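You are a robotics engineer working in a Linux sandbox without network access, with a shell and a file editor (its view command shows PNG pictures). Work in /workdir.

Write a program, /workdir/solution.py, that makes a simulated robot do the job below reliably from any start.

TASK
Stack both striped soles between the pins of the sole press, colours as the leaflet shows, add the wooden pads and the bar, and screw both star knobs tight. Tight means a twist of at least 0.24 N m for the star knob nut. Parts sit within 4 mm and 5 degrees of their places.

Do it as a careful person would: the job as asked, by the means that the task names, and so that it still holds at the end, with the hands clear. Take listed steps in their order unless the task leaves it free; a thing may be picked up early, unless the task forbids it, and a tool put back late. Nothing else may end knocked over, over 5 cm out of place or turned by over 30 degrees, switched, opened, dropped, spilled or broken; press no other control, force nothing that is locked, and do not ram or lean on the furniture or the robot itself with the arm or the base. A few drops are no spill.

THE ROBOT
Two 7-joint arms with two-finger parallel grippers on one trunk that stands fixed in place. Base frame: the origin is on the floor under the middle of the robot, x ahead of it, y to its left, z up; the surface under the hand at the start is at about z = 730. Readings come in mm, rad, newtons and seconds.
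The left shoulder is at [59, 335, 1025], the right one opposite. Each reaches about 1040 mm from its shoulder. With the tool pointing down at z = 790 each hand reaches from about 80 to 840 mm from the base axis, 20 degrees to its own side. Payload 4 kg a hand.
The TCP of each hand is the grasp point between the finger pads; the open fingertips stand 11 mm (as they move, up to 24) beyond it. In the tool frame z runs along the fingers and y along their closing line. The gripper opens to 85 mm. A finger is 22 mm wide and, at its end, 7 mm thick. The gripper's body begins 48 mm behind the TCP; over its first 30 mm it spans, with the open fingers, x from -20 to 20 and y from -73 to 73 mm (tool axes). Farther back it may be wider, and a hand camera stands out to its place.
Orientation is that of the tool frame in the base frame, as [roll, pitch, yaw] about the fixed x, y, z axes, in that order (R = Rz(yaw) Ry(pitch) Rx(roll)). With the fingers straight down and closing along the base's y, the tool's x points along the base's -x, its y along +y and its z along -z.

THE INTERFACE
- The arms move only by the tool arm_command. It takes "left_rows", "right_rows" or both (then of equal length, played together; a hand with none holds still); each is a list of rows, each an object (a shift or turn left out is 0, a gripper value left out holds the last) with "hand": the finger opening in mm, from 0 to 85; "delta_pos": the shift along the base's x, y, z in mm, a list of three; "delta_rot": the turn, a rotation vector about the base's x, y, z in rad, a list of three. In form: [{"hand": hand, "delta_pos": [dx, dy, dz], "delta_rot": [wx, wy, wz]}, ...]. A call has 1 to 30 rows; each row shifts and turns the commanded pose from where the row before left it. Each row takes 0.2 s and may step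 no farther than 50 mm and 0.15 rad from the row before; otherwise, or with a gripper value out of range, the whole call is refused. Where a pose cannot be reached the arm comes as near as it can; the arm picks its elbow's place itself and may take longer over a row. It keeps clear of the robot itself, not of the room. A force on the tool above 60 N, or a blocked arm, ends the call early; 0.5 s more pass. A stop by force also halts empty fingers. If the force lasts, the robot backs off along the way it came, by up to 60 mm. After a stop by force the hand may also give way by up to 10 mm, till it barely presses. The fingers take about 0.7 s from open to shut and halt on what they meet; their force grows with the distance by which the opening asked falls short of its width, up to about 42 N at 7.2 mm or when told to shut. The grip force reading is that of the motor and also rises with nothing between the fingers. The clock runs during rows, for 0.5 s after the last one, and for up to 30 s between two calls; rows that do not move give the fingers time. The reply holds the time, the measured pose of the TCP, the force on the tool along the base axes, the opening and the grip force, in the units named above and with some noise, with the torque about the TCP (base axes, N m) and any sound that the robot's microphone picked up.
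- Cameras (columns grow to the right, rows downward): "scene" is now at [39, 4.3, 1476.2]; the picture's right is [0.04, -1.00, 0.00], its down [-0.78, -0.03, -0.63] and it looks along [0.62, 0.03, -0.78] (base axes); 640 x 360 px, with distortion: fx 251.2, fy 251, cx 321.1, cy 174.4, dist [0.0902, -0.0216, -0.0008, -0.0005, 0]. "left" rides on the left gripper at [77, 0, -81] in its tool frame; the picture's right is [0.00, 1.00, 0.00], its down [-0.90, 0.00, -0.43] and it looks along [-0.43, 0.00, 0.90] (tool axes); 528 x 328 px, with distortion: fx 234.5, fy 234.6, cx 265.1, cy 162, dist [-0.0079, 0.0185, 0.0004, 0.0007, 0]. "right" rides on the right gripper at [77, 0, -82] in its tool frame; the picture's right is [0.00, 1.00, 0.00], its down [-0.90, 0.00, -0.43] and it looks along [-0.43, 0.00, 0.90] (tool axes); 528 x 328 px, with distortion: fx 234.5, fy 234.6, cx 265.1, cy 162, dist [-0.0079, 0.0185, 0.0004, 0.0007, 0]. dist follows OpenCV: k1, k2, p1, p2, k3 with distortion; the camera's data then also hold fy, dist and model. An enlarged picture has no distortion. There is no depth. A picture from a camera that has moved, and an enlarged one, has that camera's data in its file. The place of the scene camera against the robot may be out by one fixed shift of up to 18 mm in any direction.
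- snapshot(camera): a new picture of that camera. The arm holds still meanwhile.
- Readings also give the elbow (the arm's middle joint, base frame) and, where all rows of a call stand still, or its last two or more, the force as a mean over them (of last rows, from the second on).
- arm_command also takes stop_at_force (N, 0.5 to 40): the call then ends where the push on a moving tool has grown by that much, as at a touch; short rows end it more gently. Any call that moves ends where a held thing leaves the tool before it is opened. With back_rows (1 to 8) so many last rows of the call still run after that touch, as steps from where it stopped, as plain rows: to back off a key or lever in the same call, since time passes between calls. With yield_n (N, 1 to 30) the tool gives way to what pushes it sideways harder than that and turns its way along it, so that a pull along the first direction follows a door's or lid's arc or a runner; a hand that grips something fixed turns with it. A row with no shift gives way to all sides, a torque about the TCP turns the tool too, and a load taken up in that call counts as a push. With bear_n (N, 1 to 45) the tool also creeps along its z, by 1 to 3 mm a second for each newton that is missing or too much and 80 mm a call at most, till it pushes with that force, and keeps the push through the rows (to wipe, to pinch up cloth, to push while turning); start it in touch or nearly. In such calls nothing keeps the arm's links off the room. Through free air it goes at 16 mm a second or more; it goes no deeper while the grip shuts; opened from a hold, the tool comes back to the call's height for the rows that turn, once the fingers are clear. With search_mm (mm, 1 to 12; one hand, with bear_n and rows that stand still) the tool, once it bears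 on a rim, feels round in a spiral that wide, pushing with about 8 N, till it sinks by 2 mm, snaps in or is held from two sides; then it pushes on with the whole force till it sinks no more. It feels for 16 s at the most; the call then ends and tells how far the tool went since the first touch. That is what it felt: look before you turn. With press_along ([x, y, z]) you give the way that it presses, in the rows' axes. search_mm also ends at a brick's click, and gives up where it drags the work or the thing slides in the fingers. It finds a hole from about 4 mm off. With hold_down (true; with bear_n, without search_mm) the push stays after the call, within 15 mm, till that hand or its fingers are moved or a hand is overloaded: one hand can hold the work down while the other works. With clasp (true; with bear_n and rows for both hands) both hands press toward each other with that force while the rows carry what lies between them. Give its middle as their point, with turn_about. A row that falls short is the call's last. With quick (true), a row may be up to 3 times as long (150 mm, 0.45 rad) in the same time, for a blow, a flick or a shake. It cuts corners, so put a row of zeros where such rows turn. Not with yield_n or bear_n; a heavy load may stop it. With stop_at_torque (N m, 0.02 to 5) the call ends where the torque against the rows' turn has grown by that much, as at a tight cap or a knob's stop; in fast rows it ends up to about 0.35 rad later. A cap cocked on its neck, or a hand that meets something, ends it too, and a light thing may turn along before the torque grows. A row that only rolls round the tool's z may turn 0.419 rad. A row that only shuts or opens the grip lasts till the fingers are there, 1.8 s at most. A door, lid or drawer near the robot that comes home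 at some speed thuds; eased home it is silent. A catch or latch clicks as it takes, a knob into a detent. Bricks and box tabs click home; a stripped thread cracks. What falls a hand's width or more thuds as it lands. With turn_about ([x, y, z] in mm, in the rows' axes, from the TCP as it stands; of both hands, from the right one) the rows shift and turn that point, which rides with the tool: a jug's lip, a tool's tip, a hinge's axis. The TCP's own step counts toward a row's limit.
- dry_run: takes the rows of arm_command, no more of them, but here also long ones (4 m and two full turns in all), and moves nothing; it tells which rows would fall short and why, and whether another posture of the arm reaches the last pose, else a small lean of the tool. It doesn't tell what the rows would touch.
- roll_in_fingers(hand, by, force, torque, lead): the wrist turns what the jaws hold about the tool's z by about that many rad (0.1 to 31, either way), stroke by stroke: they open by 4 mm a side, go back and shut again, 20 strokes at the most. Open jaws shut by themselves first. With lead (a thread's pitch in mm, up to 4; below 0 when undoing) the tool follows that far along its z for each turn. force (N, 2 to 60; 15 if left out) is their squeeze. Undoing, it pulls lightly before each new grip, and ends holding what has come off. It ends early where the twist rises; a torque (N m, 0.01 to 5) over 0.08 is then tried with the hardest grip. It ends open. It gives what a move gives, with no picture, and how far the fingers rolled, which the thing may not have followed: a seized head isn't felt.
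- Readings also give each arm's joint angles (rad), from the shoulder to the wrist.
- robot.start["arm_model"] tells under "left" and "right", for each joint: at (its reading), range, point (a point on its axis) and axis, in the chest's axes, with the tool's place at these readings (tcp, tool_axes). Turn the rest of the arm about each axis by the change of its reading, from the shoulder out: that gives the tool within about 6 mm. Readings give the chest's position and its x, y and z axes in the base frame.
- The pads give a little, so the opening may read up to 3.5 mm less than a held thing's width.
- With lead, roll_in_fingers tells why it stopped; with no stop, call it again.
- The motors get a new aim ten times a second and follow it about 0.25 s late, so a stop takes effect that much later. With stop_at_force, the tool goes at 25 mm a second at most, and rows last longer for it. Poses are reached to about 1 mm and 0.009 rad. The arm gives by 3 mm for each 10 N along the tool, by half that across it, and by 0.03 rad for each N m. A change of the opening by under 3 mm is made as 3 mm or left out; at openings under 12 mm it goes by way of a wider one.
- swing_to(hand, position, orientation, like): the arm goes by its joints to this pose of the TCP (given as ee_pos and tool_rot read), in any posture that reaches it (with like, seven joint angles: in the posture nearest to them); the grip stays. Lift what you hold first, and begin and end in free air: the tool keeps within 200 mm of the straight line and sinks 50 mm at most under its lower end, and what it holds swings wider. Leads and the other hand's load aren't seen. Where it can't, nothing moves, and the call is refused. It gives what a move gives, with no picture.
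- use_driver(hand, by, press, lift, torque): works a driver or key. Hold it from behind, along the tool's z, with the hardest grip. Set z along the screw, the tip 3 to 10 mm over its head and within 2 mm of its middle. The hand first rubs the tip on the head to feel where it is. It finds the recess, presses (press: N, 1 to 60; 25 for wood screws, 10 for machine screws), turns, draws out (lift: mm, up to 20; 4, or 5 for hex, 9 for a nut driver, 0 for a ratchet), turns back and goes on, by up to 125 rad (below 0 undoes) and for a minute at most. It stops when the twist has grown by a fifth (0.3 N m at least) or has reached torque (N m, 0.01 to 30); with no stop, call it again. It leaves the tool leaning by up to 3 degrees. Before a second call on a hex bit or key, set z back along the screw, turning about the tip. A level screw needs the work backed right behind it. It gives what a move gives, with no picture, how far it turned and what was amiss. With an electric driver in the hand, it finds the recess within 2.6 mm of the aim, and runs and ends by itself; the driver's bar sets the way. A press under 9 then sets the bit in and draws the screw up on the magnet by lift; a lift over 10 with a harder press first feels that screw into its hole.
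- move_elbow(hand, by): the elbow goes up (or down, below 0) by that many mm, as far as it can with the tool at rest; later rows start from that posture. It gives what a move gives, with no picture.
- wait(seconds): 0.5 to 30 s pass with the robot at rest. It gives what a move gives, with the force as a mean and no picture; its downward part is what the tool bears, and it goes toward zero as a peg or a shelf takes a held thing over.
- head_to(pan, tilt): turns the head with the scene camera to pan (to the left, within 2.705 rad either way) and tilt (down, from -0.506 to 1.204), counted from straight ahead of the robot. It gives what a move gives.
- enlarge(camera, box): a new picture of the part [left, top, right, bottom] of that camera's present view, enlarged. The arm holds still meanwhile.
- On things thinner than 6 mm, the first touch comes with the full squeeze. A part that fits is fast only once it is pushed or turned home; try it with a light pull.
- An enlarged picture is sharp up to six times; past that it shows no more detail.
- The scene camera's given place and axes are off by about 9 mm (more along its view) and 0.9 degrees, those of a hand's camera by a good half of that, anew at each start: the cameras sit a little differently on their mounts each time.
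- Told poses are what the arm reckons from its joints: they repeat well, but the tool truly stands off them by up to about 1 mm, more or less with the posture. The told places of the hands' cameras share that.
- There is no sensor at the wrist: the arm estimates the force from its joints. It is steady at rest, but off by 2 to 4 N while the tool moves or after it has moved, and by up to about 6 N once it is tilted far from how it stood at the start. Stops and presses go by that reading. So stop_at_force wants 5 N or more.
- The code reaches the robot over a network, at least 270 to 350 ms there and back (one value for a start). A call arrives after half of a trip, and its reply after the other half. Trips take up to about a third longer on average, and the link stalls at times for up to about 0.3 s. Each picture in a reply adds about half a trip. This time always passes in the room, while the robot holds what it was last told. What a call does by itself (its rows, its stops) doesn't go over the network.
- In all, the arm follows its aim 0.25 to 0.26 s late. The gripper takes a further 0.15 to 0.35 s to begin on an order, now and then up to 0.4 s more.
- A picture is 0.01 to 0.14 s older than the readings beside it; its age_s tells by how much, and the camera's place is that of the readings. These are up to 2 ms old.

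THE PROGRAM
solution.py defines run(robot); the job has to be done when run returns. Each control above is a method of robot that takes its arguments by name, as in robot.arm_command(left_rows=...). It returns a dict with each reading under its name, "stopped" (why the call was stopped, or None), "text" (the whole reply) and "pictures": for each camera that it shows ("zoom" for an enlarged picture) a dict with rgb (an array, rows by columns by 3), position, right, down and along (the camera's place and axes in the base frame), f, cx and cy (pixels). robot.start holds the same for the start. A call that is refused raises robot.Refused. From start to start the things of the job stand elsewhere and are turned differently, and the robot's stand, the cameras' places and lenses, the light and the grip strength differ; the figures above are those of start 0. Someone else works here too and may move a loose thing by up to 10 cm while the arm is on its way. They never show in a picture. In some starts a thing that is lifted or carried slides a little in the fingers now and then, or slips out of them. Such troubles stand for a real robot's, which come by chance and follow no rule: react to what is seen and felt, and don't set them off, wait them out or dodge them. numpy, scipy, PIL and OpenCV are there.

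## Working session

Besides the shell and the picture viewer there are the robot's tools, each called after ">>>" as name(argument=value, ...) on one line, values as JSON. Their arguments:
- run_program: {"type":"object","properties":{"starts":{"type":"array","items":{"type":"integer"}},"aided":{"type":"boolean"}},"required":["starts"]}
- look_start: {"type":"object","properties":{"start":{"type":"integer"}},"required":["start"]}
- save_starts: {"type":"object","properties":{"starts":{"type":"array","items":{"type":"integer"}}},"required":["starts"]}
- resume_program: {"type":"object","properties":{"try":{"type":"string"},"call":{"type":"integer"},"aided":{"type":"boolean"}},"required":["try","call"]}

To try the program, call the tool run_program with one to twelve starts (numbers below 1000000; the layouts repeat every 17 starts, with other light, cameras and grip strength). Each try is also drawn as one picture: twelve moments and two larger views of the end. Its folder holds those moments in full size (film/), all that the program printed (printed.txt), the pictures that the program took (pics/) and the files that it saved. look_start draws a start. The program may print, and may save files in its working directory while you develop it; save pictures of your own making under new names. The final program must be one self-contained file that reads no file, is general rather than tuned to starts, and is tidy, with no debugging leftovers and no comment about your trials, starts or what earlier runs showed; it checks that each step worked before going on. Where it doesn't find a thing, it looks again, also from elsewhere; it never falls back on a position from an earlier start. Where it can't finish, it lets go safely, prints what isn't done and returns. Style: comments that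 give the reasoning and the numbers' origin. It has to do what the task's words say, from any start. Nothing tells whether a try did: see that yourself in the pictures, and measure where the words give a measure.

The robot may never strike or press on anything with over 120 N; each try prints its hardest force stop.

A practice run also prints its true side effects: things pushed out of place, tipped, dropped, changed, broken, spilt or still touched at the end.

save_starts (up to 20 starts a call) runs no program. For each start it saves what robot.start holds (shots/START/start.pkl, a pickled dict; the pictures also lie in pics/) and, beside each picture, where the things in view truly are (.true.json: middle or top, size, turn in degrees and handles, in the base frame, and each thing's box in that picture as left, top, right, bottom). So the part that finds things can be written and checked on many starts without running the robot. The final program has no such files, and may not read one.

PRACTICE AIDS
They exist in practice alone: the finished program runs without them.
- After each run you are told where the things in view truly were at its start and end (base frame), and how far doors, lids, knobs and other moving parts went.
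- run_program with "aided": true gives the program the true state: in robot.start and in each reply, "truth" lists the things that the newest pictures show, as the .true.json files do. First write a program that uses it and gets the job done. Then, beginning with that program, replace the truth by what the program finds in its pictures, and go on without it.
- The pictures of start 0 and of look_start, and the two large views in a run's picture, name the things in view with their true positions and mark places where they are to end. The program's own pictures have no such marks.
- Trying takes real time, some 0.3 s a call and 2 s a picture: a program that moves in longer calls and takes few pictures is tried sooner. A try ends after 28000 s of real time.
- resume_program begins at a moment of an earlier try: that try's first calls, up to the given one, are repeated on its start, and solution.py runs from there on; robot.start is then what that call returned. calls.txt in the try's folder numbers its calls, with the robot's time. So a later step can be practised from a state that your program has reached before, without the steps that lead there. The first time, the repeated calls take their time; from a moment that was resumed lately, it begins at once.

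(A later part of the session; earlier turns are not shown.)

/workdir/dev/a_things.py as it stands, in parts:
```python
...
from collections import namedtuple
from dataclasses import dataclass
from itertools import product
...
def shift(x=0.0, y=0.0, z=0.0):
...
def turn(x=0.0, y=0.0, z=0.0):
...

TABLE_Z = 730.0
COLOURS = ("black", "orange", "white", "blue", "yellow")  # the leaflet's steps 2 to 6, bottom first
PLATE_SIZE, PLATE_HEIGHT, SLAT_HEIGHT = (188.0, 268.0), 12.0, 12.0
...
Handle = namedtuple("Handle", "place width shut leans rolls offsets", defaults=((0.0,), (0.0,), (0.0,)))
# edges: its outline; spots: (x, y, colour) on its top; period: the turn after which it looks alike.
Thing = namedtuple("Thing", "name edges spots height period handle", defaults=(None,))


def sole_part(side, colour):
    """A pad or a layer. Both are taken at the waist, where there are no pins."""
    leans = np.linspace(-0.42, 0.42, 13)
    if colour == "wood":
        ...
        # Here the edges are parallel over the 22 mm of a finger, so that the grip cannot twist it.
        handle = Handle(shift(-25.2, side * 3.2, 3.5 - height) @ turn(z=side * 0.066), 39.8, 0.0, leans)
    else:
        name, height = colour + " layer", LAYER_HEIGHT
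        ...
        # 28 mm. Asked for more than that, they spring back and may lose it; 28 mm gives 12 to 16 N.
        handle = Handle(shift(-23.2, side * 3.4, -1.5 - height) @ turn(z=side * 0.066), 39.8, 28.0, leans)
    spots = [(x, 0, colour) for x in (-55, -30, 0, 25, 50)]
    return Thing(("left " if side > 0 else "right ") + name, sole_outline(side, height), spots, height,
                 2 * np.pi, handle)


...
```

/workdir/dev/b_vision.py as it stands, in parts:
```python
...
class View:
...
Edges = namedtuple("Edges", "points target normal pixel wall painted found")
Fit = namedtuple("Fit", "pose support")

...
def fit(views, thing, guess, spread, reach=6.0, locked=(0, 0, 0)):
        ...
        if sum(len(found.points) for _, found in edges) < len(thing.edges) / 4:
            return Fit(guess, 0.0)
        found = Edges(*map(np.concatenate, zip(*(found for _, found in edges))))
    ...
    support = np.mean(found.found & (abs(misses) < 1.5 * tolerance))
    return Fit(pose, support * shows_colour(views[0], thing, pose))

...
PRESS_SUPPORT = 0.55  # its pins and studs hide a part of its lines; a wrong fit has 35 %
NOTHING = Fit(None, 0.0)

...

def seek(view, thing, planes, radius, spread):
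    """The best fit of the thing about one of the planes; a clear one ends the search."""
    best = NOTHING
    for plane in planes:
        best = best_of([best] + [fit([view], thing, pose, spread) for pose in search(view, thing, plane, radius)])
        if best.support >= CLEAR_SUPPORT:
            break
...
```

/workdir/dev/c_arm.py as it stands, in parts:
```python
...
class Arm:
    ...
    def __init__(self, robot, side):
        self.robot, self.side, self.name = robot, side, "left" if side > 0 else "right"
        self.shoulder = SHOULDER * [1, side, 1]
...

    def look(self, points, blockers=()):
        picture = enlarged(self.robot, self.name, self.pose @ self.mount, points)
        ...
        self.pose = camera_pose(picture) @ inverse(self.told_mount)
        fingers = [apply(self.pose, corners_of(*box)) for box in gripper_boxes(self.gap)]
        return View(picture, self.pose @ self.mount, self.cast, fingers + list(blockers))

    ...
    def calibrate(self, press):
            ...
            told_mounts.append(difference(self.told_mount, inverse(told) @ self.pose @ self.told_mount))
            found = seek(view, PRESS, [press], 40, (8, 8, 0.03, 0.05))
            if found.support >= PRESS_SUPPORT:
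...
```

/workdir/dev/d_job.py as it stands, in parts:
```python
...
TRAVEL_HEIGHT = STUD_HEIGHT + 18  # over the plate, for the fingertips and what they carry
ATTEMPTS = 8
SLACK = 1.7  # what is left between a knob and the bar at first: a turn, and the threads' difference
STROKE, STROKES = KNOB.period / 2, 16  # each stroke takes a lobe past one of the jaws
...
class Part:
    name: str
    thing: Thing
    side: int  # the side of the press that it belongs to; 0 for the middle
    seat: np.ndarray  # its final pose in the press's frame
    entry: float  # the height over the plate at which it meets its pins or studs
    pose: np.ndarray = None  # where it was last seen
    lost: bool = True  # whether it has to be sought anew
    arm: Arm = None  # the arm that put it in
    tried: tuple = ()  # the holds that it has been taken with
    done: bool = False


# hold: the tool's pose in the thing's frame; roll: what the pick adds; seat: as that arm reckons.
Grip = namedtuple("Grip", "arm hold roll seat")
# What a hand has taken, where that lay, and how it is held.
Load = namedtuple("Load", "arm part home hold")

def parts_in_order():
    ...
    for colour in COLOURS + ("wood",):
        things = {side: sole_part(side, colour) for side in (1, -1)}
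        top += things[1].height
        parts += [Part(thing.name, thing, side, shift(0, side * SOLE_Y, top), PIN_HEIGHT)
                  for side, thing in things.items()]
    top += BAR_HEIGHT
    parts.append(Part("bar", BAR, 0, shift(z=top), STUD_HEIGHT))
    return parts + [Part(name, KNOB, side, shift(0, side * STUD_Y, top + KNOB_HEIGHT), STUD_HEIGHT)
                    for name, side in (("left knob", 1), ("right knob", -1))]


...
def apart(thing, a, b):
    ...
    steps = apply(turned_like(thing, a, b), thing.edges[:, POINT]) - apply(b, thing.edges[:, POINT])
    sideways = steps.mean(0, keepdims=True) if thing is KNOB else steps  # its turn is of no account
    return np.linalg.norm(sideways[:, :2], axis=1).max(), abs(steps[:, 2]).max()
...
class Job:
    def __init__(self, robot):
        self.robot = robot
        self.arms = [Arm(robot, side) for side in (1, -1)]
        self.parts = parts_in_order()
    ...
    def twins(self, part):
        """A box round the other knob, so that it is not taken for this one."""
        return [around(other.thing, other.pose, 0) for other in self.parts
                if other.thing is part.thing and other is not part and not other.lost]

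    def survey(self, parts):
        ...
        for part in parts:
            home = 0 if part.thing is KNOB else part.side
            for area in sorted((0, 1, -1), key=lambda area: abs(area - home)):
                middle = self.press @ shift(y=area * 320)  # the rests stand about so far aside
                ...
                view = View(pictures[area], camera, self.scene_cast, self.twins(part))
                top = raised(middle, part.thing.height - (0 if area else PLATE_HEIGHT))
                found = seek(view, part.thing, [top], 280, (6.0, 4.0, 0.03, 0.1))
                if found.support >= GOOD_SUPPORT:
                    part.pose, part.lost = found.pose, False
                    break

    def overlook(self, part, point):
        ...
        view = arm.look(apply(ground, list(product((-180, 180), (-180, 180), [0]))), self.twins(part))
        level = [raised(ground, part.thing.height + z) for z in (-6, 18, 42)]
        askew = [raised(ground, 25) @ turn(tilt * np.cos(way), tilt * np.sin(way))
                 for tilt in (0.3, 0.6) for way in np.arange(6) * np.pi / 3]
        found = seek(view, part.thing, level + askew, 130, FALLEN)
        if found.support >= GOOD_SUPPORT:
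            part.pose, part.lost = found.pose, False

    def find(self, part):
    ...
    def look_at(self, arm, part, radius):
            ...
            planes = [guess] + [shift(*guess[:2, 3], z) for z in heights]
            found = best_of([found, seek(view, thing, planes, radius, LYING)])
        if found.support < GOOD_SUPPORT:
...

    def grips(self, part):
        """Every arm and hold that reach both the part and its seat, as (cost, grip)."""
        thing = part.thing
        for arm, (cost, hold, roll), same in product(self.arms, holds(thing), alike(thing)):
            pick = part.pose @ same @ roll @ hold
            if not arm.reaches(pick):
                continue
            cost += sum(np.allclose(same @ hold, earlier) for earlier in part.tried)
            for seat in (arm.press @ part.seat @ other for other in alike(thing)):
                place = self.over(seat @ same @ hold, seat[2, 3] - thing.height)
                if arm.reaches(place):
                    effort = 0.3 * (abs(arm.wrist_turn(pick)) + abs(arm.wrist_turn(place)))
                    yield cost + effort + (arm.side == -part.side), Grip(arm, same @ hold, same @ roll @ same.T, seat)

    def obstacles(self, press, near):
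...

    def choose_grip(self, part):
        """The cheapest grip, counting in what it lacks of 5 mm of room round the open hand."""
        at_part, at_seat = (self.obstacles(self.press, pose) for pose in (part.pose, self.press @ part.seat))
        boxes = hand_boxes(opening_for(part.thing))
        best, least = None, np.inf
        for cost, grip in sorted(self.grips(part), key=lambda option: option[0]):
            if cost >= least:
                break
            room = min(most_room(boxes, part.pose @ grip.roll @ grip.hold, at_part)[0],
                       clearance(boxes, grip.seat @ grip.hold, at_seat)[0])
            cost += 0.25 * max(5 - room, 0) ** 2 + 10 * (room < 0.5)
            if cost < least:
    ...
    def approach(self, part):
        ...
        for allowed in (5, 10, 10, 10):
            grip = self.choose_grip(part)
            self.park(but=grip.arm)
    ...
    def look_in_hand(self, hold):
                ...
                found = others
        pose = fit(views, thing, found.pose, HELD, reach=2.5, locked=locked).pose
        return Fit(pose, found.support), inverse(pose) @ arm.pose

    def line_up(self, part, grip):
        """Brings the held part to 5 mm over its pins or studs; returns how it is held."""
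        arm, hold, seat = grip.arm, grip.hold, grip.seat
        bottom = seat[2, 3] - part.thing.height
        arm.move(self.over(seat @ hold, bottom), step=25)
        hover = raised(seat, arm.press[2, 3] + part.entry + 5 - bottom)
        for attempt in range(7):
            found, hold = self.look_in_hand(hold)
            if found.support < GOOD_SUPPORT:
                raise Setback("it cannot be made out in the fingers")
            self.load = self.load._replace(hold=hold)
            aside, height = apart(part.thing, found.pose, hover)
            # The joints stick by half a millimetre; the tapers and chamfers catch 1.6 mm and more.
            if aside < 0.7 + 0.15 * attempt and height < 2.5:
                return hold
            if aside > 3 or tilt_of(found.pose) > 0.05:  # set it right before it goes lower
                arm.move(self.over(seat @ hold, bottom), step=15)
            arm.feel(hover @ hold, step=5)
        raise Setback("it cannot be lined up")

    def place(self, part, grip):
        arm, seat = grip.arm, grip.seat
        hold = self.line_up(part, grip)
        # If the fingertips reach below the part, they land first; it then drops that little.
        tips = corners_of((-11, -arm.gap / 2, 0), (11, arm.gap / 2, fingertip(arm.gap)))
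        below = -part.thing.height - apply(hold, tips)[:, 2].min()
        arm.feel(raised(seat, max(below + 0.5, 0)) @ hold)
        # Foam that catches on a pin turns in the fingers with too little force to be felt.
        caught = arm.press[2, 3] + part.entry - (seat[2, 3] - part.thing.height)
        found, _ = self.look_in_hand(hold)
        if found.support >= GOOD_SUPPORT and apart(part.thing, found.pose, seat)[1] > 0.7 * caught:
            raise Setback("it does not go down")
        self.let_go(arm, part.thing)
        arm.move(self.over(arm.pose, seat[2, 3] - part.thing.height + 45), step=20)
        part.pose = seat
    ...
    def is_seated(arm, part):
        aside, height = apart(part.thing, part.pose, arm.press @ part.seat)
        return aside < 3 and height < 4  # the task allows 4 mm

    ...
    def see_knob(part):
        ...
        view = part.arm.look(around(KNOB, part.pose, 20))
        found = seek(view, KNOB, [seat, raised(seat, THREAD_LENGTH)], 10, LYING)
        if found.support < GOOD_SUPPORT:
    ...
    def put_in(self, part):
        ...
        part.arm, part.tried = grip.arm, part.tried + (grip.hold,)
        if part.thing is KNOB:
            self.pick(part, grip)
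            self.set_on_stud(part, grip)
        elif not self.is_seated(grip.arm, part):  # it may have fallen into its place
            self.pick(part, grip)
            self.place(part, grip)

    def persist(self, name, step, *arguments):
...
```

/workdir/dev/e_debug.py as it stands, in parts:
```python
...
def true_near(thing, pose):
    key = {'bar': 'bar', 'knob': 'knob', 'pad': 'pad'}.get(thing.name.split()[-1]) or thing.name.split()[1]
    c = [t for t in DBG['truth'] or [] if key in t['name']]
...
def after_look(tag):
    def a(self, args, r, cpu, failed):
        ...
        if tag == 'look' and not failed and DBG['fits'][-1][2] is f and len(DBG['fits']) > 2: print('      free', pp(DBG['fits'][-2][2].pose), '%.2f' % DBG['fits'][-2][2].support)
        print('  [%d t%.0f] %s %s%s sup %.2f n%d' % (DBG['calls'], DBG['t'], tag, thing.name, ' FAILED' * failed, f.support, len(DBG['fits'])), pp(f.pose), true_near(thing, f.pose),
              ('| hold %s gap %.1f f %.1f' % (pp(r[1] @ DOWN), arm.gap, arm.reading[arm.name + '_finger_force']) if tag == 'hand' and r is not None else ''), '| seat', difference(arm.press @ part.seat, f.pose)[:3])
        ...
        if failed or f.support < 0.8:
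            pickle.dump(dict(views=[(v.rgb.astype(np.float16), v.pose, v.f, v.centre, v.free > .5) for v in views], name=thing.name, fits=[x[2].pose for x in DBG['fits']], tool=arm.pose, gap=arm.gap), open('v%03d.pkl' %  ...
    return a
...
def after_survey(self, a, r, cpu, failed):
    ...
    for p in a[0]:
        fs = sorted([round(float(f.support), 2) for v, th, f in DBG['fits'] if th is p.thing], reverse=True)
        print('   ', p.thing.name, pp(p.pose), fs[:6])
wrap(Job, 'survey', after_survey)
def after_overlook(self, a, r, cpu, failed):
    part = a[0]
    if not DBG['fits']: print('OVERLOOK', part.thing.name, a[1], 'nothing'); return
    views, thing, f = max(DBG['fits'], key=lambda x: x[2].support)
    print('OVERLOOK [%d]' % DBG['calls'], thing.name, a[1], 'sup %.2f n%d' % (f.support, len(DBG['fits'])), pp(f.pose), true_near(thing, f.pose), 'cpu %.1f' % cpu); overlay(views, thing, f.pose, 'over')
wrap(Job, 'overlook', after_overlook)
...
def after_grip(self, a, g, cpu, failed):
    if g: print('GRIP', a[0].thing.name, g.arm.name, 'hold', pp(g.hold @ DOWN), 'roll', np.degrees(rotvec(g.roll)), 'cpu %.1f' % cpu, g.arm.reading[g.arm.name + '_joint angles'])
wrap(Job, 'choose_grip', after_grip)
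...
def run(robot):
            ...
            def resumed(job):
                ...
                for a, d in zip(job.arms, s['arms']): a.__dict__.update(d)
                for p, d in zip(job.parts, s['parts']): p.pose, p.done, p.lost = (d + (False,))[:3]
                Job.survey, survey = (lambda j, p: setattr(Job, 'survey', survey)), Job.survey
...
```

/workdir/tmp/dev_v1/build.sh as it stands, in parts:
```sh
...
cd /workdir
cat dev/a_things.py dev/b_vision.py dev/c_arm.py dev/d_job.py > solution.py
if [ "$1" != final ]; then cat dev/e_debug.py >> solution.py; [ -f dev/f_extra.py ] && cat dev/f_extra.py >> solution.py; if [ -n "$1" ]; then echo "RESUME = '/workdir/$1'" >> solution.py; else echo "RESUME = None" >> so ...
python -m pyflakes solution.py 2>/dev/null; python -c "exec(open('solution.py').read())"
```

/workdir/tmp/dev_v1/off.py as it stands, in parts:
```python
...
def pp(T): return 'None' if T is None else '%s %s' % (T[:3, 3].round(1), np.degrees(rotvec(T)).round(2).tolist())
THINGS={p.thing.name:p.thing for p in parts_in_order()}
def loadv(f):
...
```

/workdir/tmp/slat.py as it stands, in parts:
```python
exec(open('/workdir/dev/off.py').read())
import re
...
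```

```bash
cd /workdir && ls runs/028_start16/pics | head -40; ls runs/028_start16 | head -30; cat dev/f_lib.py | head -50
```

```text
426_right.json
426_right.png
432_right.json
432_right.png
438_right.json
438_right.png
443_zoom.json
443_zoom.png
446_left.json
446_left.png
453_left.json
453_left.png
454_zoom.json
454_zoom.png
460_left.json
460_left.png
461_zoom.json
461_zoom.png
467_left.json
467_left.png
468_zoom.json
468_zoom.png
474_left.json
474_left.png
475_zoom.json
475_zoom.png
481_left.json
481_left.png
482_zoom.json
482_zoom.png
488_left.json
488_left.png
489_zoom.json
489_zoom.png
496_left.json
496_left.png
497_zoom.json
497_zoom.png
503_left.json
503_left.png
calls.txt
film
film.png
pics
printed.txt
side_367_start.pkl
side_377_L126.pkl
side_384_L195.pkl
side_391_L224.pkl
side_398_L241.pkl
side_405_L248.pkl
side_412_L254.pkl
side_419_L261.pkl
side_426_L268.pkl
side_433_L275.pkl
side_440_L282.pkl
side_447_L289.pkl
side_454_L297.pkl
side_461_L298.pkl
side_468_L299.pkl
side_475_L300.pkl
side_482_L300.pkl
side_489_L306.pkl
side_496_L331.pkl
side_525_undone.pkl
side_534_L329.pkl
side_541_L329.pkl
side_548_L324.pkl
side_555_L318.pkl
side_562_L284.pkl

def true_knob(job, part):
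    job.robot.snapshot(camera=part.arm.name)
    t = min((t for t in DBG['truth'] if 'knob' in t['name']), key=lambda t: np.linalg.norm(np.array(t['centre']) - part.pose[:3, 3]))
    b = [(t['centre'][2], t['tilt']) for t in DBG['truth'] if 'bar' in t['name']]
    return t['yaw'], t['centre'][2], b
def stroke(job, part, angle, speed=0.1, shut=0):
    arm = part.arm
    if distance(arm.pose, job.knob_grip(part)) > 5: job.reach_knob(part)
    if not hasattr(part, 'yaw'): part.yaw = true_knob(job, part)[0]; part.total = 0
    arm.move(job.knob_grip(part, heading=angle / 2), opening=opening_for(KNOB))
    arm.grip(shut); g0 = arm.gap; f = arm.reading[arm.name + '_finger_force']; t0 = arm.twist
    n = int(np.ceil(abs(angle) / speed))
    arm.command([{"delta_rot": [0.0, 0.0, -angle / n]}] * n); t1, g1, fz = arm.twist, arm.gap, arm.reading[arm.name + '_force']
    arm.command([{}] * 3); t2 = arm.twist
    arm.grip(opening_for(KNOB)); t3 = arm.twist
    yaw, z, bar = true_knob(job, part)
    d = (part.yaw - yaw + 180) % 360 - 180; part.yaw = yaw; part.total += d
    print('S [%d] %-5s asked %4.0f turned %4.0f total %5.0f (%.2f) z %s bar %s | T start %.2f end %.2f still %.2f open %.2f => %.2f %.2f | gap %.1f %.1f f %.1f F %s' % (
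        DBG['calls'], part.name[:5], np.degrees(angle), d, part.total, part.total / 360, z, bar, t0, t1, t2, t3, t1 - t3, t2 - t3, g0, g1, f, fz))
    return np.radians(d)
def leave(job, part):
    job.let_go(part.arm, KNOB); part.arm.rise(part.arm.pose[2, 3] + 40)
def prepare(job):
    job.find_press()
    for a in job.arms: a.pose = a.told_pose(); a.parked = False
    for p, a in zip(job.parts[-2:], job.arms): p.arm = a; p.pose = a.press @ p.seat
    return job.parts[-2:]
def until_stall(job, part, angle, most):
    n = 0
    for k in range(most):
        n = n + 1 if stroke(job, part, angle) < 0.25 * angle else 0
        if n == 2: break
    leave(job, part)

def roll(job, part, **k):
    arm = part.arm
    if distance(arm.pose, job.knob_grip(part)) > 5: job.reach_knob(part)
    if not hasattr(part, 'yaw'): part.yaw = true_knob(job, part)[0]; part.total = 0
    arm.reading = job.robot.roll_in_fingers(hand=arm.name, **k); arm.pose = arm.told_pose(); r = arm.reading['fingers rolled']
    yaw, z, bar = true_knob(job, part)
    d = (part.yaw - yaw - np.degrees(r) + 180) % 360 - 180 + np.degrees(r); part.yaw = yaw; part.total += d
    print('S [%d] %-5s roll %s rolled %.0f turned %.0f total %.0f (%.2f) z %s bar %s | %s' % (DBG['calls'], part.name[:5], k, np.degrees(r), d, part.total, part.total / 360, z, bar, arm.reading['text'][:160].replace('\n', ' ')))
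```

```bash
cd /workdir && python - <<'E'
import pickle
d=pickle.load(open('runs/028_start16/side_367_start.pkl','rb')); print(type(d), d.keys() if hasattr(d,'keys') else len(d))
E
python dev/mont.py runs/028_start16/pics/443_zoom.png runs/028_start16/pics/446_left.png runs/028_start16/pics/426_right.png runs/028_start16/pics/454_zoom.png start0/pics/000_left.png start0/pics/000_right.png; ls runs/032_start24/s*.pkl | head -3; ls runs/032_start30/s*.pkl | head -3
```

```text
<class 'tuple'> 5
runs/032_start24/s036.pkl
runs/032_start24/s056.pkl
runs/032_start24/s076.pkl
runs/032_start30/s036.pkl
runs/032_start30/s056.pkl
runs/032_start30/s134.pkl
```

View /workdir/tmp/all.png

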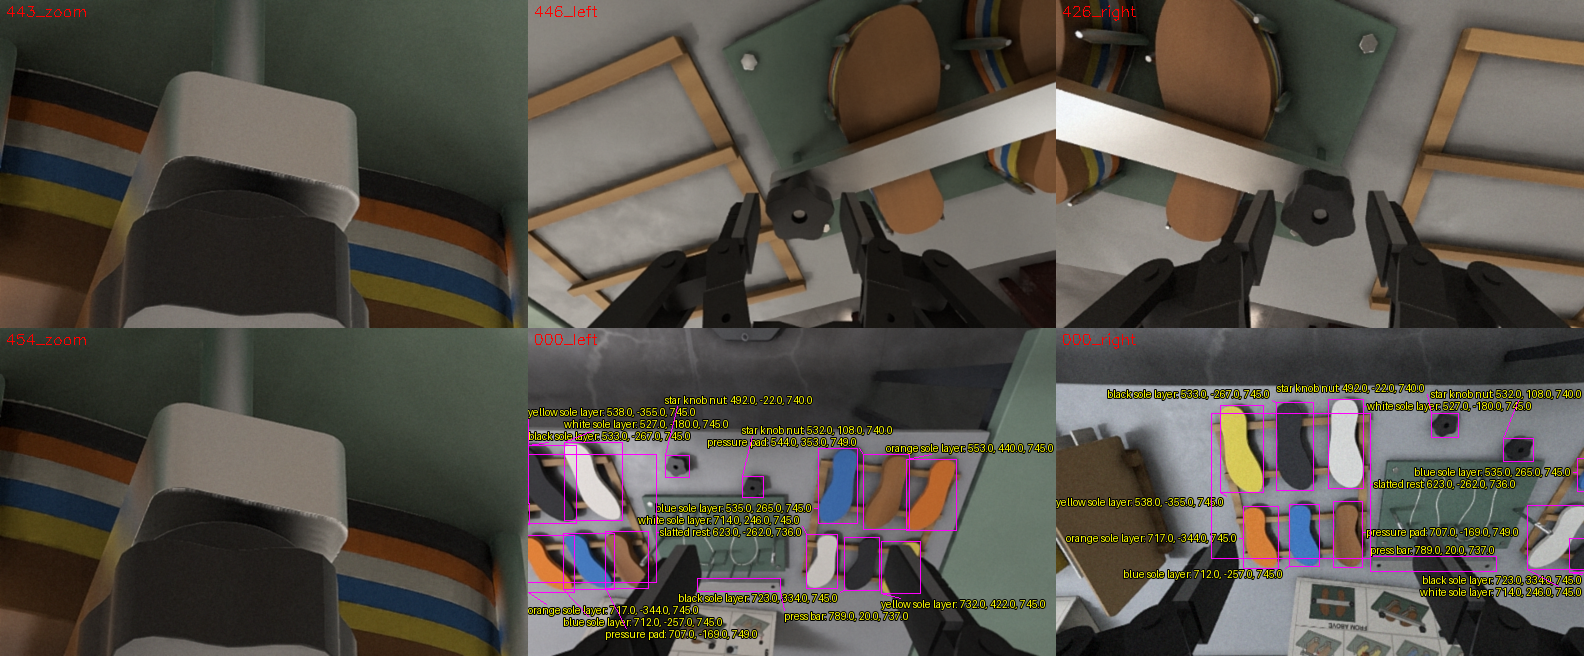

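```bash
cd /workdir && python - <<'E'
import re
def sub(f, a, b, n=1):
    s=open(f).read(); assert s.count(a)>=1, (f,a); assert n==0 or s.count(a)==n,(f,a,s.count(a)); open(f,'w').write(s.replace(a,b))
A,B,C,D,E_=['dev/'+x for x in('a_things.py','b_vision.py','c_arm.py','d_job.py','e_debug.py')]
sub(A,'from dataclasses import dataclass','from dataclasses import dataclass, replace')
sub(A,'''# edges: its outline; spots: (x, y, colour) on its top; period: the turn after which it looks alike.
Thing = namedtuple("Thing", "name edges spots height period handle", defaults=(None,))


def sole_part(side, colour):
    """A pad or a layer. Both are taken at the waist, where there are no pins."""
''','''# edges: its outline; spots: (x, y, colour) on its top; period: the turn after which it looks alike;
# righting: if this is how a thing looks that has tumbled, the pose of its proper frame in this one.
Thing = namedtuple("Thing", "name edges spots height period handle righting", defaults=(None, None))


def overturned(thing, edges, handle):
    return thing._replace(edges=edges, handle=handle, righting=shift(z=-thing.height) @ turn(x=np.pi))


def sole_part(side, colour):
    """A pad or a layer: the right way up, and overturned.

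    It is taken at the waist, where there are no pins. Overturned, it is taken across the narrowest
    line through the ball, which leaves the waist to the other hand.
    """
''')
sub(A,'''        handle = Handle(shift(-25.2, side * 3.2, 3.5 - height) @ turn(z=side * 0.066), 39.8, 0.0, leans)
''','''        waist = Handle(shift(-25.2, side * 3.2, 3.5 - height) @ turn(z=side * 0.066), 39.8, 0.0, leans)
''')
sub(A,'''        handle = Handle(shift(-23.2, side * 3.4, -1.5 - height) @ turn(z=side * 0.066), 39.8, 28.0, leans)
    spots = [(x, 0, colour) for x in (-55, -30, 0, 25, 50)]
    return Thing(("left " if side > 0 else "right ") + name, sole_outline(side, height), spots, height,
                 2 * np.pi, handle)
''','''        waist = Handle(shift(-23.2, side * 3.4, -1.5 - height) @ turn(z=side * 0.066), 39.8, 28.0, leans)
    ball = Handle(shift(32.4, 0, waist.place[2, 3]) @ turn(z=side * 0.26), 56.4, waist.shut and 44.6, leans)
    spots = [(x, 0, colour) for x in (-55, -30, 0, 25, 50)]
    thing = Thing(name, sole_outline(side, height), spots, height, 2 * np.pi, waist)
    return thing, overturned(thing, sole_outline(-side, height), ball)
''')
sub(B,'Fit = namedtuple("Fit", "pose support")','Fit = namedtuple("Fit", "thing pose support")')
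sub(B,'return Fit(guess, 0.0)','return Fit(thing, guess, 0.0)')
sub(B,'return Fit(pose, support * shows','return Fit(thing, pose, support * shows')
sub(B,'NOTHING = Fit(None, 0.0)','NOTHING = Fit(None, None, 0.0)')
sub(B,'''def seek(view, thing, planes, radius, spread):
    """The best fit of the thing about one of the planes; a clear one ends the search."""
    best = NOTHING
    for plane in planes:
        best = best_of([best] + [fit([view], thing, pose, spread) for pose in search(view, thing, plane, radius)])
''','''def seek(view, things, planes, radius, spread):
    """The best fit of one of the things about one of the planes; a clear one ends the search."""
    best = NOTHING
    for plane in planes:
        best = best_of([best] + [fit([view], thing, pose, spread)
                                 for thing in things for pose in search(view, thing, plane, radius)])
''')
sub(C,'seek(view, PRESS,','seek(view, [PRESS],')
sub(D,'seek(view, PRESS,','seek(view, [PRESS],')
sub(D,'seek(view, KNOB,','seek(view, [KNOB],')
sub(D,'''    name: str
    thing: Thing
    side: int''','''    name: str
    postures: tuple  # the things that it may look like; the first is the right way up
    side: int''')
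sub(D,'''    pose: np.ndarray = None  # where it was last seen
''','''    thing: Thing = None  # the posture in which it was last seen
    pose: np.ndarray = None  # and where
''')
sub(D,'''    done: bool = False

''','''    done: bool = False

    def note(self, found):
        if found.support >= GOOD_SUPPORT:
            self.thing, self.pose, self.lost = found.thing, found.pose, False

''')
sub(D,'''        things = {side: sole_part(side, colour) for side in (1, -1)}
        top += things[1].height
        parts += [Part(thing.name, thing, side, shift(0, side * SOLE_Y, top), PIN_HEIGHT)
                  for side, thing in things.items()]
    top += BAR_HEIGHT
    parts.append(Part("bar", BAR, 0, shift(z=top), STUD_HEIGHT))
    return parts + [Part(name, KNOB, side, shift(0, side * STUD_Y, top + KNOB_HEIGHT), STUD_HEIGHT)
                    for name, side in (("left knob", 1), ("right knob", -1))]
''','''        top += PAD_HEIGHT if colour == "wood" else LAYER_HEIGHT
        for side, word in SIDES.items():
            postures = sole_part(side, colour)
            parts.append(Part(f"{word} {postures[0].name}", postures, side, shift(0, side * SOLE_Y, top), PIN_HEIGHT))
    top += BAR_HEIGHT
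    parts.append(Part("bar", (BAR,), 0, shift(z=top), STUD_HEIGHT))
    return parts + [Part(f"{word} knob", (KNOB,), side, shift(0, side * STUD_Y, top + KNOB_HEIGHT), STUD_HEIGHT)
                    for side, word in SIDES.items()]
''')
sub(A,'''TABLE_Z = 730.0
''','''SIDES = {1: "left", -1: "right"}
TABLE_Z = 730.0
''')
sub(C,'robot, side, "left" if side > 0 else "right"','robot, side, SIDES[side]')
sub(D,'[Arm(robot, side) for side in (1, -1)]','[Arm(robot, side) for side in SIDES]')
sub(D,'if thing is KNOB else steps  # its turn','if thing.name == "knob" else steps  # its turn')
sub(D,'''        """A box round the other knob, so that it is not taken for this one."""
        return [around(other.thing, other.pose, 0) for other in self.parts
                if other.thing is part.thing and other is not part and not other.lost]
''','''        """A box round the other side's part: overturned, the one looks just like the other."""
        return [around(other.thing, other.pose, 0) for other in self.parts
                if not other.lost and other.thing.name == part.postures[0].name and other is not part]
''')
sub(D,'''            home = 0 if part.thing is KNOB else part.side
''','''            thing = part.postures[0]
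            home = 0 if thing is KNOB else part.side
''')
sub(D,'''                top = raised(middle, part.thing.height - (0 if area else PLATE_HEIGHT))
                found = seek(view, part.thing, [top], 280, (6.0, 4.0, 0.03, 0.1))
                if found.support >= GOOD_SUPPORT:
                    part.pose, part.lost = found.pose, False
                    break
''','''                top = raised(middle, thing.height - (0 if area else PLATE_HEIGHT))
                part.note(seek(view, [thing], [top], 280, (6.0, 4.0, 0.03, 0.1)))
                if not part.lost:
                    break
''')
sub(D,'level = [raised(ground, part.thing.height + z)','level = [raised(ground, part.postures[0].height + z)')
sub(D,'''        found = seek(view, part.thing, level + askew, 130, FALLEN)
        if found.support >= GOOD_SUPPORT:
            part.pose, part.lost = found.pose, False
''','''        part.note(seek(view, part.postures, level + askew, 130, FALLEN))
''')
sub(D,'seek(view, thing, planes, radius, LYING)','seek(view, [thing], planes, radius, LYING)')
sub(D,'''    def grips(self, part):
        """Every arm and hold that reach both the part and its seat, as (cost, grip)."""
        thing = part.thing
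        for arm, (cost, hold, roll), same in product(self.arms, holds(thing), alike(thing)):
            pick = part.pose @ same @ roll @ hold
            if not arm.reaches(pick):
                continue
            cost += sum(np.allclose(same @ hold, earlier) for earlier in part.tried)
            for seat in (arm.press @ part.seat @ other for other in alike(thing)):
                place = self.over(seat @ same @ hold, seat[2, 3] - thing.height)
                if arm.reaches(place):
                    effort = 0.3 * (abs(arm.wrist_turn(pick)) + abs(arm.wrist_turn(place)))
                    yield cost + effort + (arm.side == -part.side), Grip(arm, same @ hold, same @ roll @ same.T, seat)
''','''    def grips(self, part, arms):
        """Every arm and hold that reach both the part and its seat, as (cost, grip)."""
        thing = part.thing
        for arm, (cost, hold, roll), same in product(arms, holds(thing), alike(thing)):
            grip = Grip(arm, same @ hold, same @ roll @ same.T, None)
            pick = part.pose @ grip.roll @ grip.hold
            if not arm.reaches(pick):
                continue
            cost += 0.3 * abs(arm.wrist_turn(pick)) + sum(np.allclose(grip.hold, earlier) for earlier in part.tried)
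            if thing.righting is not None:  # the other arm will take it over and put it in
                yield cost + (arm.side == part.side), grip
                continue
            for seat in (arm.press @ part.seat @ other for other in alike(thing)):
                place = self.over(seat @ grip.hold, seat[2, 3] - thing.height)
                if arm.reaches(place):
                    yield cost + 0.3 * abs(arm.wrist_turn(place)) + (arm.side == -part.side), grip._replace(seat=seat)
''')
sub(D,'''    def choose_grip(self, part):
        """The cheapest grip, counting in what it lacks of 5 mm of room round the open hand."""
        at_part, at_seat = (self.obstacles(self.press, pose) for pose in (part.pose, self.press @ part.seat))
''','''    def choose_grip(self, part, arms, at_part):
        """The cheapest grip, counting in what it lacks of 5 mm of room round the open hand."""
        at_seat = self.obstacles(self.press, self.press @ part.seat)
''')
sub(D,'sorted(self.grips(part), key','sorted(self.grips(part, arms), key')
sub(D,'''            room = min(most_room(boxes, part.pose @ grip.roll @ grip.hold, at_part)[0],
                       clearance(boxes, grip.seat @ grip.hold, at_seat)[0])
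''','''            room = most_room(boxes, part.pose @ grip.roll @ grip.hold, at_part)[0]
            if grip.seat is not None:
                room = min(room, clearance(boxes, grip.seat @ grip.hold, at_seat)[0])
''')
sub(D,'grip = self.choose_grip(part)','grip = self.choose_grip(part, self.arms, self.obstacles(self.press, part.pose))')
sub(D,'''        pose = fit(views, thing, found.pose, HELD, reach=2.5, locked=locked).pose
        return Fit(pose, found.support), inverse(pose) @ arm.pose
''','''        pose = fit(views, thing, found.pose, HELD, reach=2.5, locked=locked).pose
        return found._replace(pose=pose), inverse(pose) @ arm.pose

    def see_load(self):
        """Brings the load's hold up to date; returns the pose of what is held."""
        found, hold = self.look_in_hand(self.load.hold)
        if found.support < GOOD_SUPPORT:
            raise Setback("it cannot be made out in the fingers")
        self.load = self.load._replace(hold=hold)
        return found.pose

    def turn_over(self, part):
        """Passes a tumbled part to the other hand, which takes it by its top; returns that grip."""
        giver, thing, righting = self.load.arm, part.postures[0], part.thing.righting
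        taker = self.arms[giver is self.arms[0]]
        # The hands lie level and face each other over the press, the giver with its camera up.
        meeting = self.press @ shift(-40, 0, MEETING_HEIGHT) @ turn(x=-taker.side * np.pi / 2)
        offers = [meeting @ turn(z=roll) @ inverse(righting) @ self.load.hold for roll in np.arange(0, 2 * np.pi, 0.1)]
        giver.move(max(offers, key=lambda offer: offer[2, 0]), step=25)
        offered = replace(part, thing=thing, pose=self.see_load() @ righting)
        grip = self.choose_grip(offered, [taker], np.vstack(giver.fingers()))
        goal = offered.pose @ grip.hold @ shift(z=1.5)  # the two arms' errors add up: rather too deep
        taker.move(goal @ shift(z=-45), opening=opening_for(thing))
        if taker.feel(goal) <= 3:
            taker.grip(thing.handle.shut)
        empty = taker
        if taker.holds(thing):
            empty, part.thing, part.arm = giver, thing, taker
            self.load = Load(taker, part, grip.seat, inverse(offered.pose) @ taker.pose)
        empty.grip(85)
        empty.move(empty.pose @ shift(z=-150), step=25)
        empty.park()
        if empty is taker:
            raise Setback("the other hand does not get hold of it")
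        self.see_load()
        return grip
''')
sub(D,'''        arm, hold, seat = grip.arm, grip.hold, grip.seat
        bottom = seat[2, 3] - part.thing.height
        arm.move(self.over(seat @ hold, bottom), step=25)
        hover = raised(seat, arm.press[2, 3] + part.entry + 5 - bottom)
        for attempt in range(7):
            found, hold = self.look_in_hand(hold)
            if found.support < GOOD_SUPPORT:
                raise Setback("it cannot be made out in the fingers")
            self.load = self.load._replace(hold=hold)
            aside, height = apart(part.thing, found.pose, hover)
''','''        arm, seat = grip.arm, grip.seat
        bottom = seat[2, 3] - part.thing.height
        arm.move(self.over(seat @ self.load.hold, bottom), step=25)
        hover = raised(seat, arm.press[2, 3] + part.entry + 5 - bottom)
        for attempt in range(7):
            pose, hold = self.see_load(), self.load.hold
            aside, height = apart(part.thing, pose, hover)
''')
sub(D,'if aside > 3 or tilt_of(found.pose) > 0.05:','if aside > 3 or tilt_of(pose) > 0.05:')
sub(D,'''        if part.thing is KNOB:
            self.pick(part, grip)
            self.set_on_stud(part, grip)
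        elif not self.is_seated(grip.arm, part):  # it may have fallen into its place
            self.pick(part, grip)
            self.place(part, grip)
''','''        if part.thing is not KNOB and self.is_seated(grip.arm, part):  # it has fallen into its place
            return
        self.pick(part, grip)
        if part.thing.righting is not None:
            grip = self.turn_over(part)
        if part.thing is KNOB:
            self.set_on_stud(part, grip)
        else:
            self.place(part, grip)
''')
sub(D,'return aside < 3 and height < 4  # the task allows 4 mm','return part.thing.righting is None and aside < 3 and height < 4  # the task allows 4 mm')
sub(D,'''ATTEMPTS = 8
''','''MEETING_HEIGHT = 280.0  # over the plate, for a handover: a leaning hand and its load reach 180 mm down
ATTEMPTS = 8
''')
sub(C,'''    def look(self, points, blockers=()):''','''    def fingers(self):
        """The corners of the boxes that make up the gripper."""
        return [apply(self.pose, corners_of(*box)) for box in gripper_boxes(self.gap)]

    def look(self, points, blockers=()):''')
sub(C,'''        fingers = [apply(self.pose, corners_of(*box)) for box in gripper_boxes(self.gap)]
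        return View(picture, self.pose @ self.mount, self.cast, fingers + list(blockers))''','''        return View(picture, self.pose @ self.mount, self.cast, self.fingers() + list(blockers))''')
# debug tail
sub(E_,".get(thing.name.split()[-1]) or thing.name.split()[1]",".get(thing.name.split()[-1]) or thing.name.split()[0]")
sub(E_,"(DBG['calls'], DBG['t'], tag, thing.name, ' FAILED'","(DBG['calls'], DBG['t'], tag, part.name + '^' * (thing.righting is not None), ' FAILED'")
sub(E_,"for v in views], name=thing.name, fits=[x[2].pose for x in DBG['fits']], tool=arm.pose, gap=arm.gap)","for v in views], name=part.name + '^' * (thing.righting is not None), fits=[x[2].pose for x in DBG['fits']], tool=arm.pose, gap=arm.gap, seat=arm.press @ part.seat)")
sub(E_,"for v in views], name=thing.name, fits","for v in views], name=part.name, fits")
sub(E_,"if th is p.thing], reverse=True)\n        print('   ', p.thing.name,","if th is p.postures[0]], reverse=True)\n        print('   ', p.name,")
sub(E_,"print('OVERLOOK', part.thing.name,","print('OVERLOOK', part.name,")
sub(E_,"print('OVERLOOK [%d]' % DBG['calls'], thing.name, a[1],","print('OVERLOOK [%d]' % DBG['calls'], part.name + '^' * (thing.righting is not None), [max([round(float(x[2].support), 2) for x in DBG['fits'] if x[1] is t], default=0) for t in part.postures], a[1],")
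sub(E_,"print('GRIP', a[0].thing.name,","print('GRIP', a[0].name,")
sub(E_,"p.pose, p.done, p.lost = (d + (False,))[:3]","p.pose, p.done, p.lost, p.thing = (d + (False,))[:3] + (p.postures[0],)")
sub('dev/off.py',"THINGS={p.thing.name:p.thing for p in parts_in_order()}","THINGS={p.name+'^'*k:t for p in parts_in_order() for k,t in enumerate(p.postures)}")
E
dev/build.sh && echo ok
```

```text
ok
```

```bash
cd /workdir && python - <<'E'
import cv2,numpy as np
ims=[]
for k in (7,10,3,9):
    im=cv2.imread(f'shots/{k}/pics/000_scene.png'); ims.append(cv2.resize(im[60:260,120:520],(800,400)))
cv2.imwrite('tmp/all.png',np.vstack([np.hstack(ims[:2]),np.hstack(ims[2:])]))
E
```

```text
(no output)
```

View /workdir/tmp/all.png

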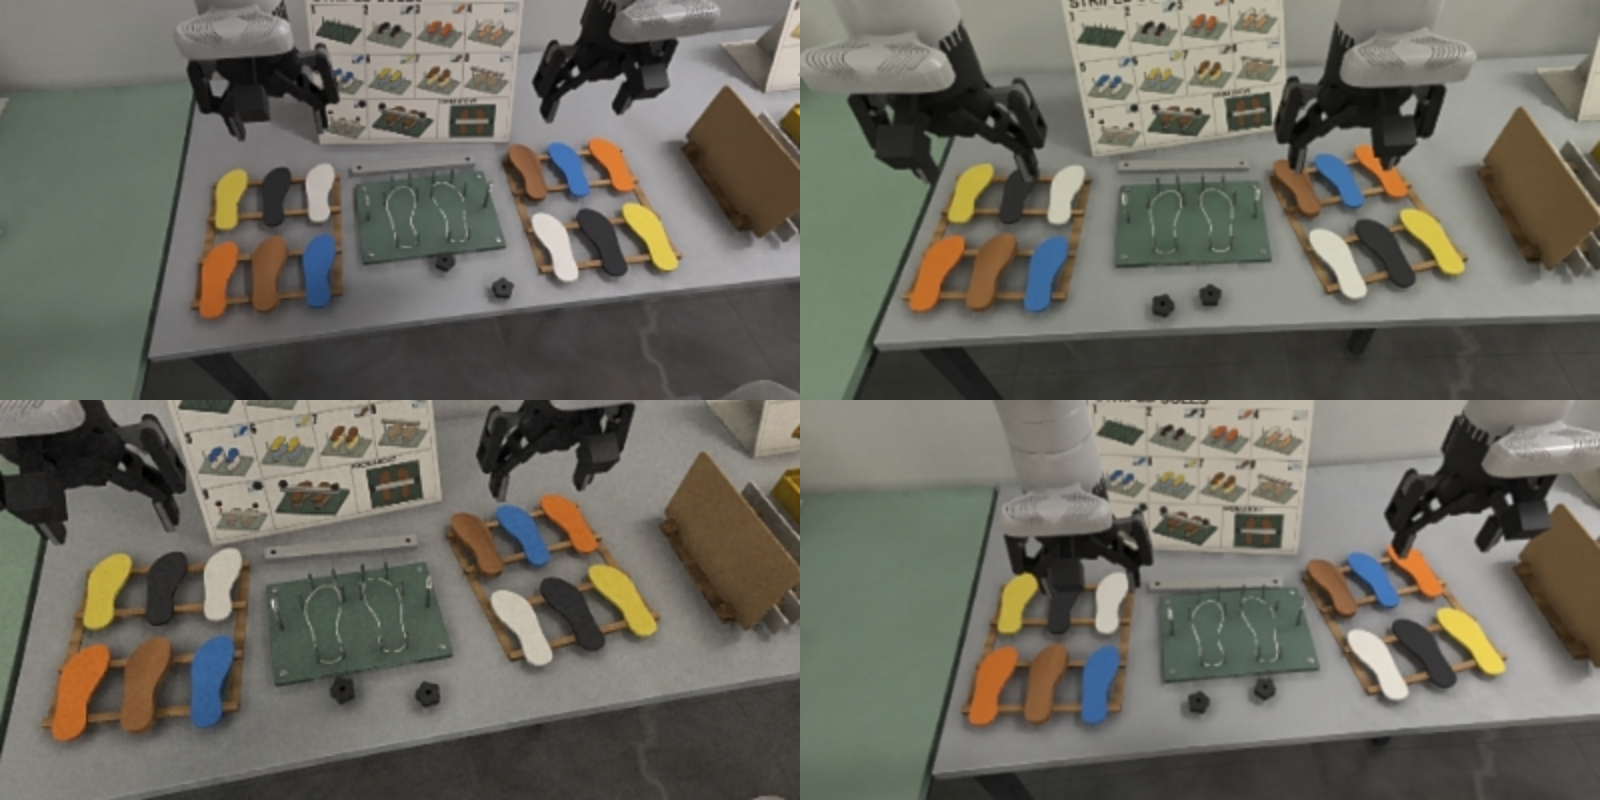

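```bash
cd /workdir && cat > dev/f_extra.py <<'E'

def lay(job, part, pose):
    grip = job.approach(part); job.pick(part, grip); job.see_load()
    job.load = job.load._replace(home=pose); job.put_back(); job.recover(); part.lost = False
def swap(left, right):
    left.pose, right.pose = right.pose, left.pose
    left.thing, right.thing = left.postures[1], right.postures[1]
def joints(job, tag):
    print('   J', tag, [(a.name, a.joints.round(2).tolist(), a.reading[a.name + '_elbow'], a.reading[a.name + '_force'], a.gap, a.reading[a.name + '_finger_force']) for a in job.arms])
_grip = Arm.grip
def grip(self, opening):
    _grip(self, opening)
    if abs(self.pose[2, 2]) < 0.6:
        r = self.reading; print('   G', self.name, opening, [(n, r[n + '_finger_gap'], r[n + '_finger_force'], r[n + '_force'], np.round(r[n + '_joint angles'], 2).tolist(), r[n + '_elbow']) for n in ('left', 'right')])
        self.robot.snapshot(camera='scene')
    elif opening < self.gap + 3: print('   g', self.name, opening, self.gap, self.reading[self.name + '_finger_force'], self.reading[self.name + '_force'])
Arm.grip = grip
def drop(job, part):
    for k in range(4):
        try:
            if part.lost: job.find(part)
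            grip = job.approach(part); job.pick(part, grip); arm = grip.arm
            goal = job.over(grip.seat @ grip.hold, grip.seat[2, 3] - part.thing.height)
            rows = arm.rows_to(goal, 25); rows = rows[:(0, 3, 2, 4)[k] + 1]
            for r in rows: r['hand'] = 0
            rows[max(len(rows) - 3, 0)]['hand'] = arm.gap + 4
            for r in rows[max(len(rows) - 3, 0):]: r['hand'] = arm.gap + 4
            arm.command(rows + [{}] * 5)
            job.recover(); arm.park(); job.robot.snapshot(camera='scene')
            print('DROP', part.name, [(t['centre'], t.get('yaw'), t.get('tilt')) for t in DBG['truth'] if part.thing.name in t['name']])
            job.overlook(part, part.pose[:3, 3])
            if any(t.get('tilt', 0) % 180 > 30 or (part.thing is KNOB and t.get('tilt', 0) > 30) for t in DBG['truth'] if part.thing.name in t['name'] and np.linalg.norm(np.array(t['centre'][:2]) - part.pose[:2, 3]) < 60) or part.lost: return
        except Setback as e: print('drop test', e); job.recover()
def do(self):
    self.persist("press", self.find_press)
    self.persist("survey", self.survey, self.parts)
    room = self.press[0, 3] < 560 and self.press[1, 3] < -100
    for n in range(6):
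        left, right = self.parts[2 * n:2 * n + 2]
        spot = self.press @ shift(-152, 85, left.thing.height - 12) @ turn(z=np.pi / 2 * (-1) ** n)
        if room and n in (1, 2, 3, 5): self.persist('lay', lay, self, left if n != 3 else right, spot)
        if not (room and n == 1): swap(left, right)
        self.add(left); self.add(right)
    for part in self.parts[13:] + self.parts[12:13]: drop(self, part)
Job.do = do
E
dev/build.sh && echo ok
```

```text
ok
```

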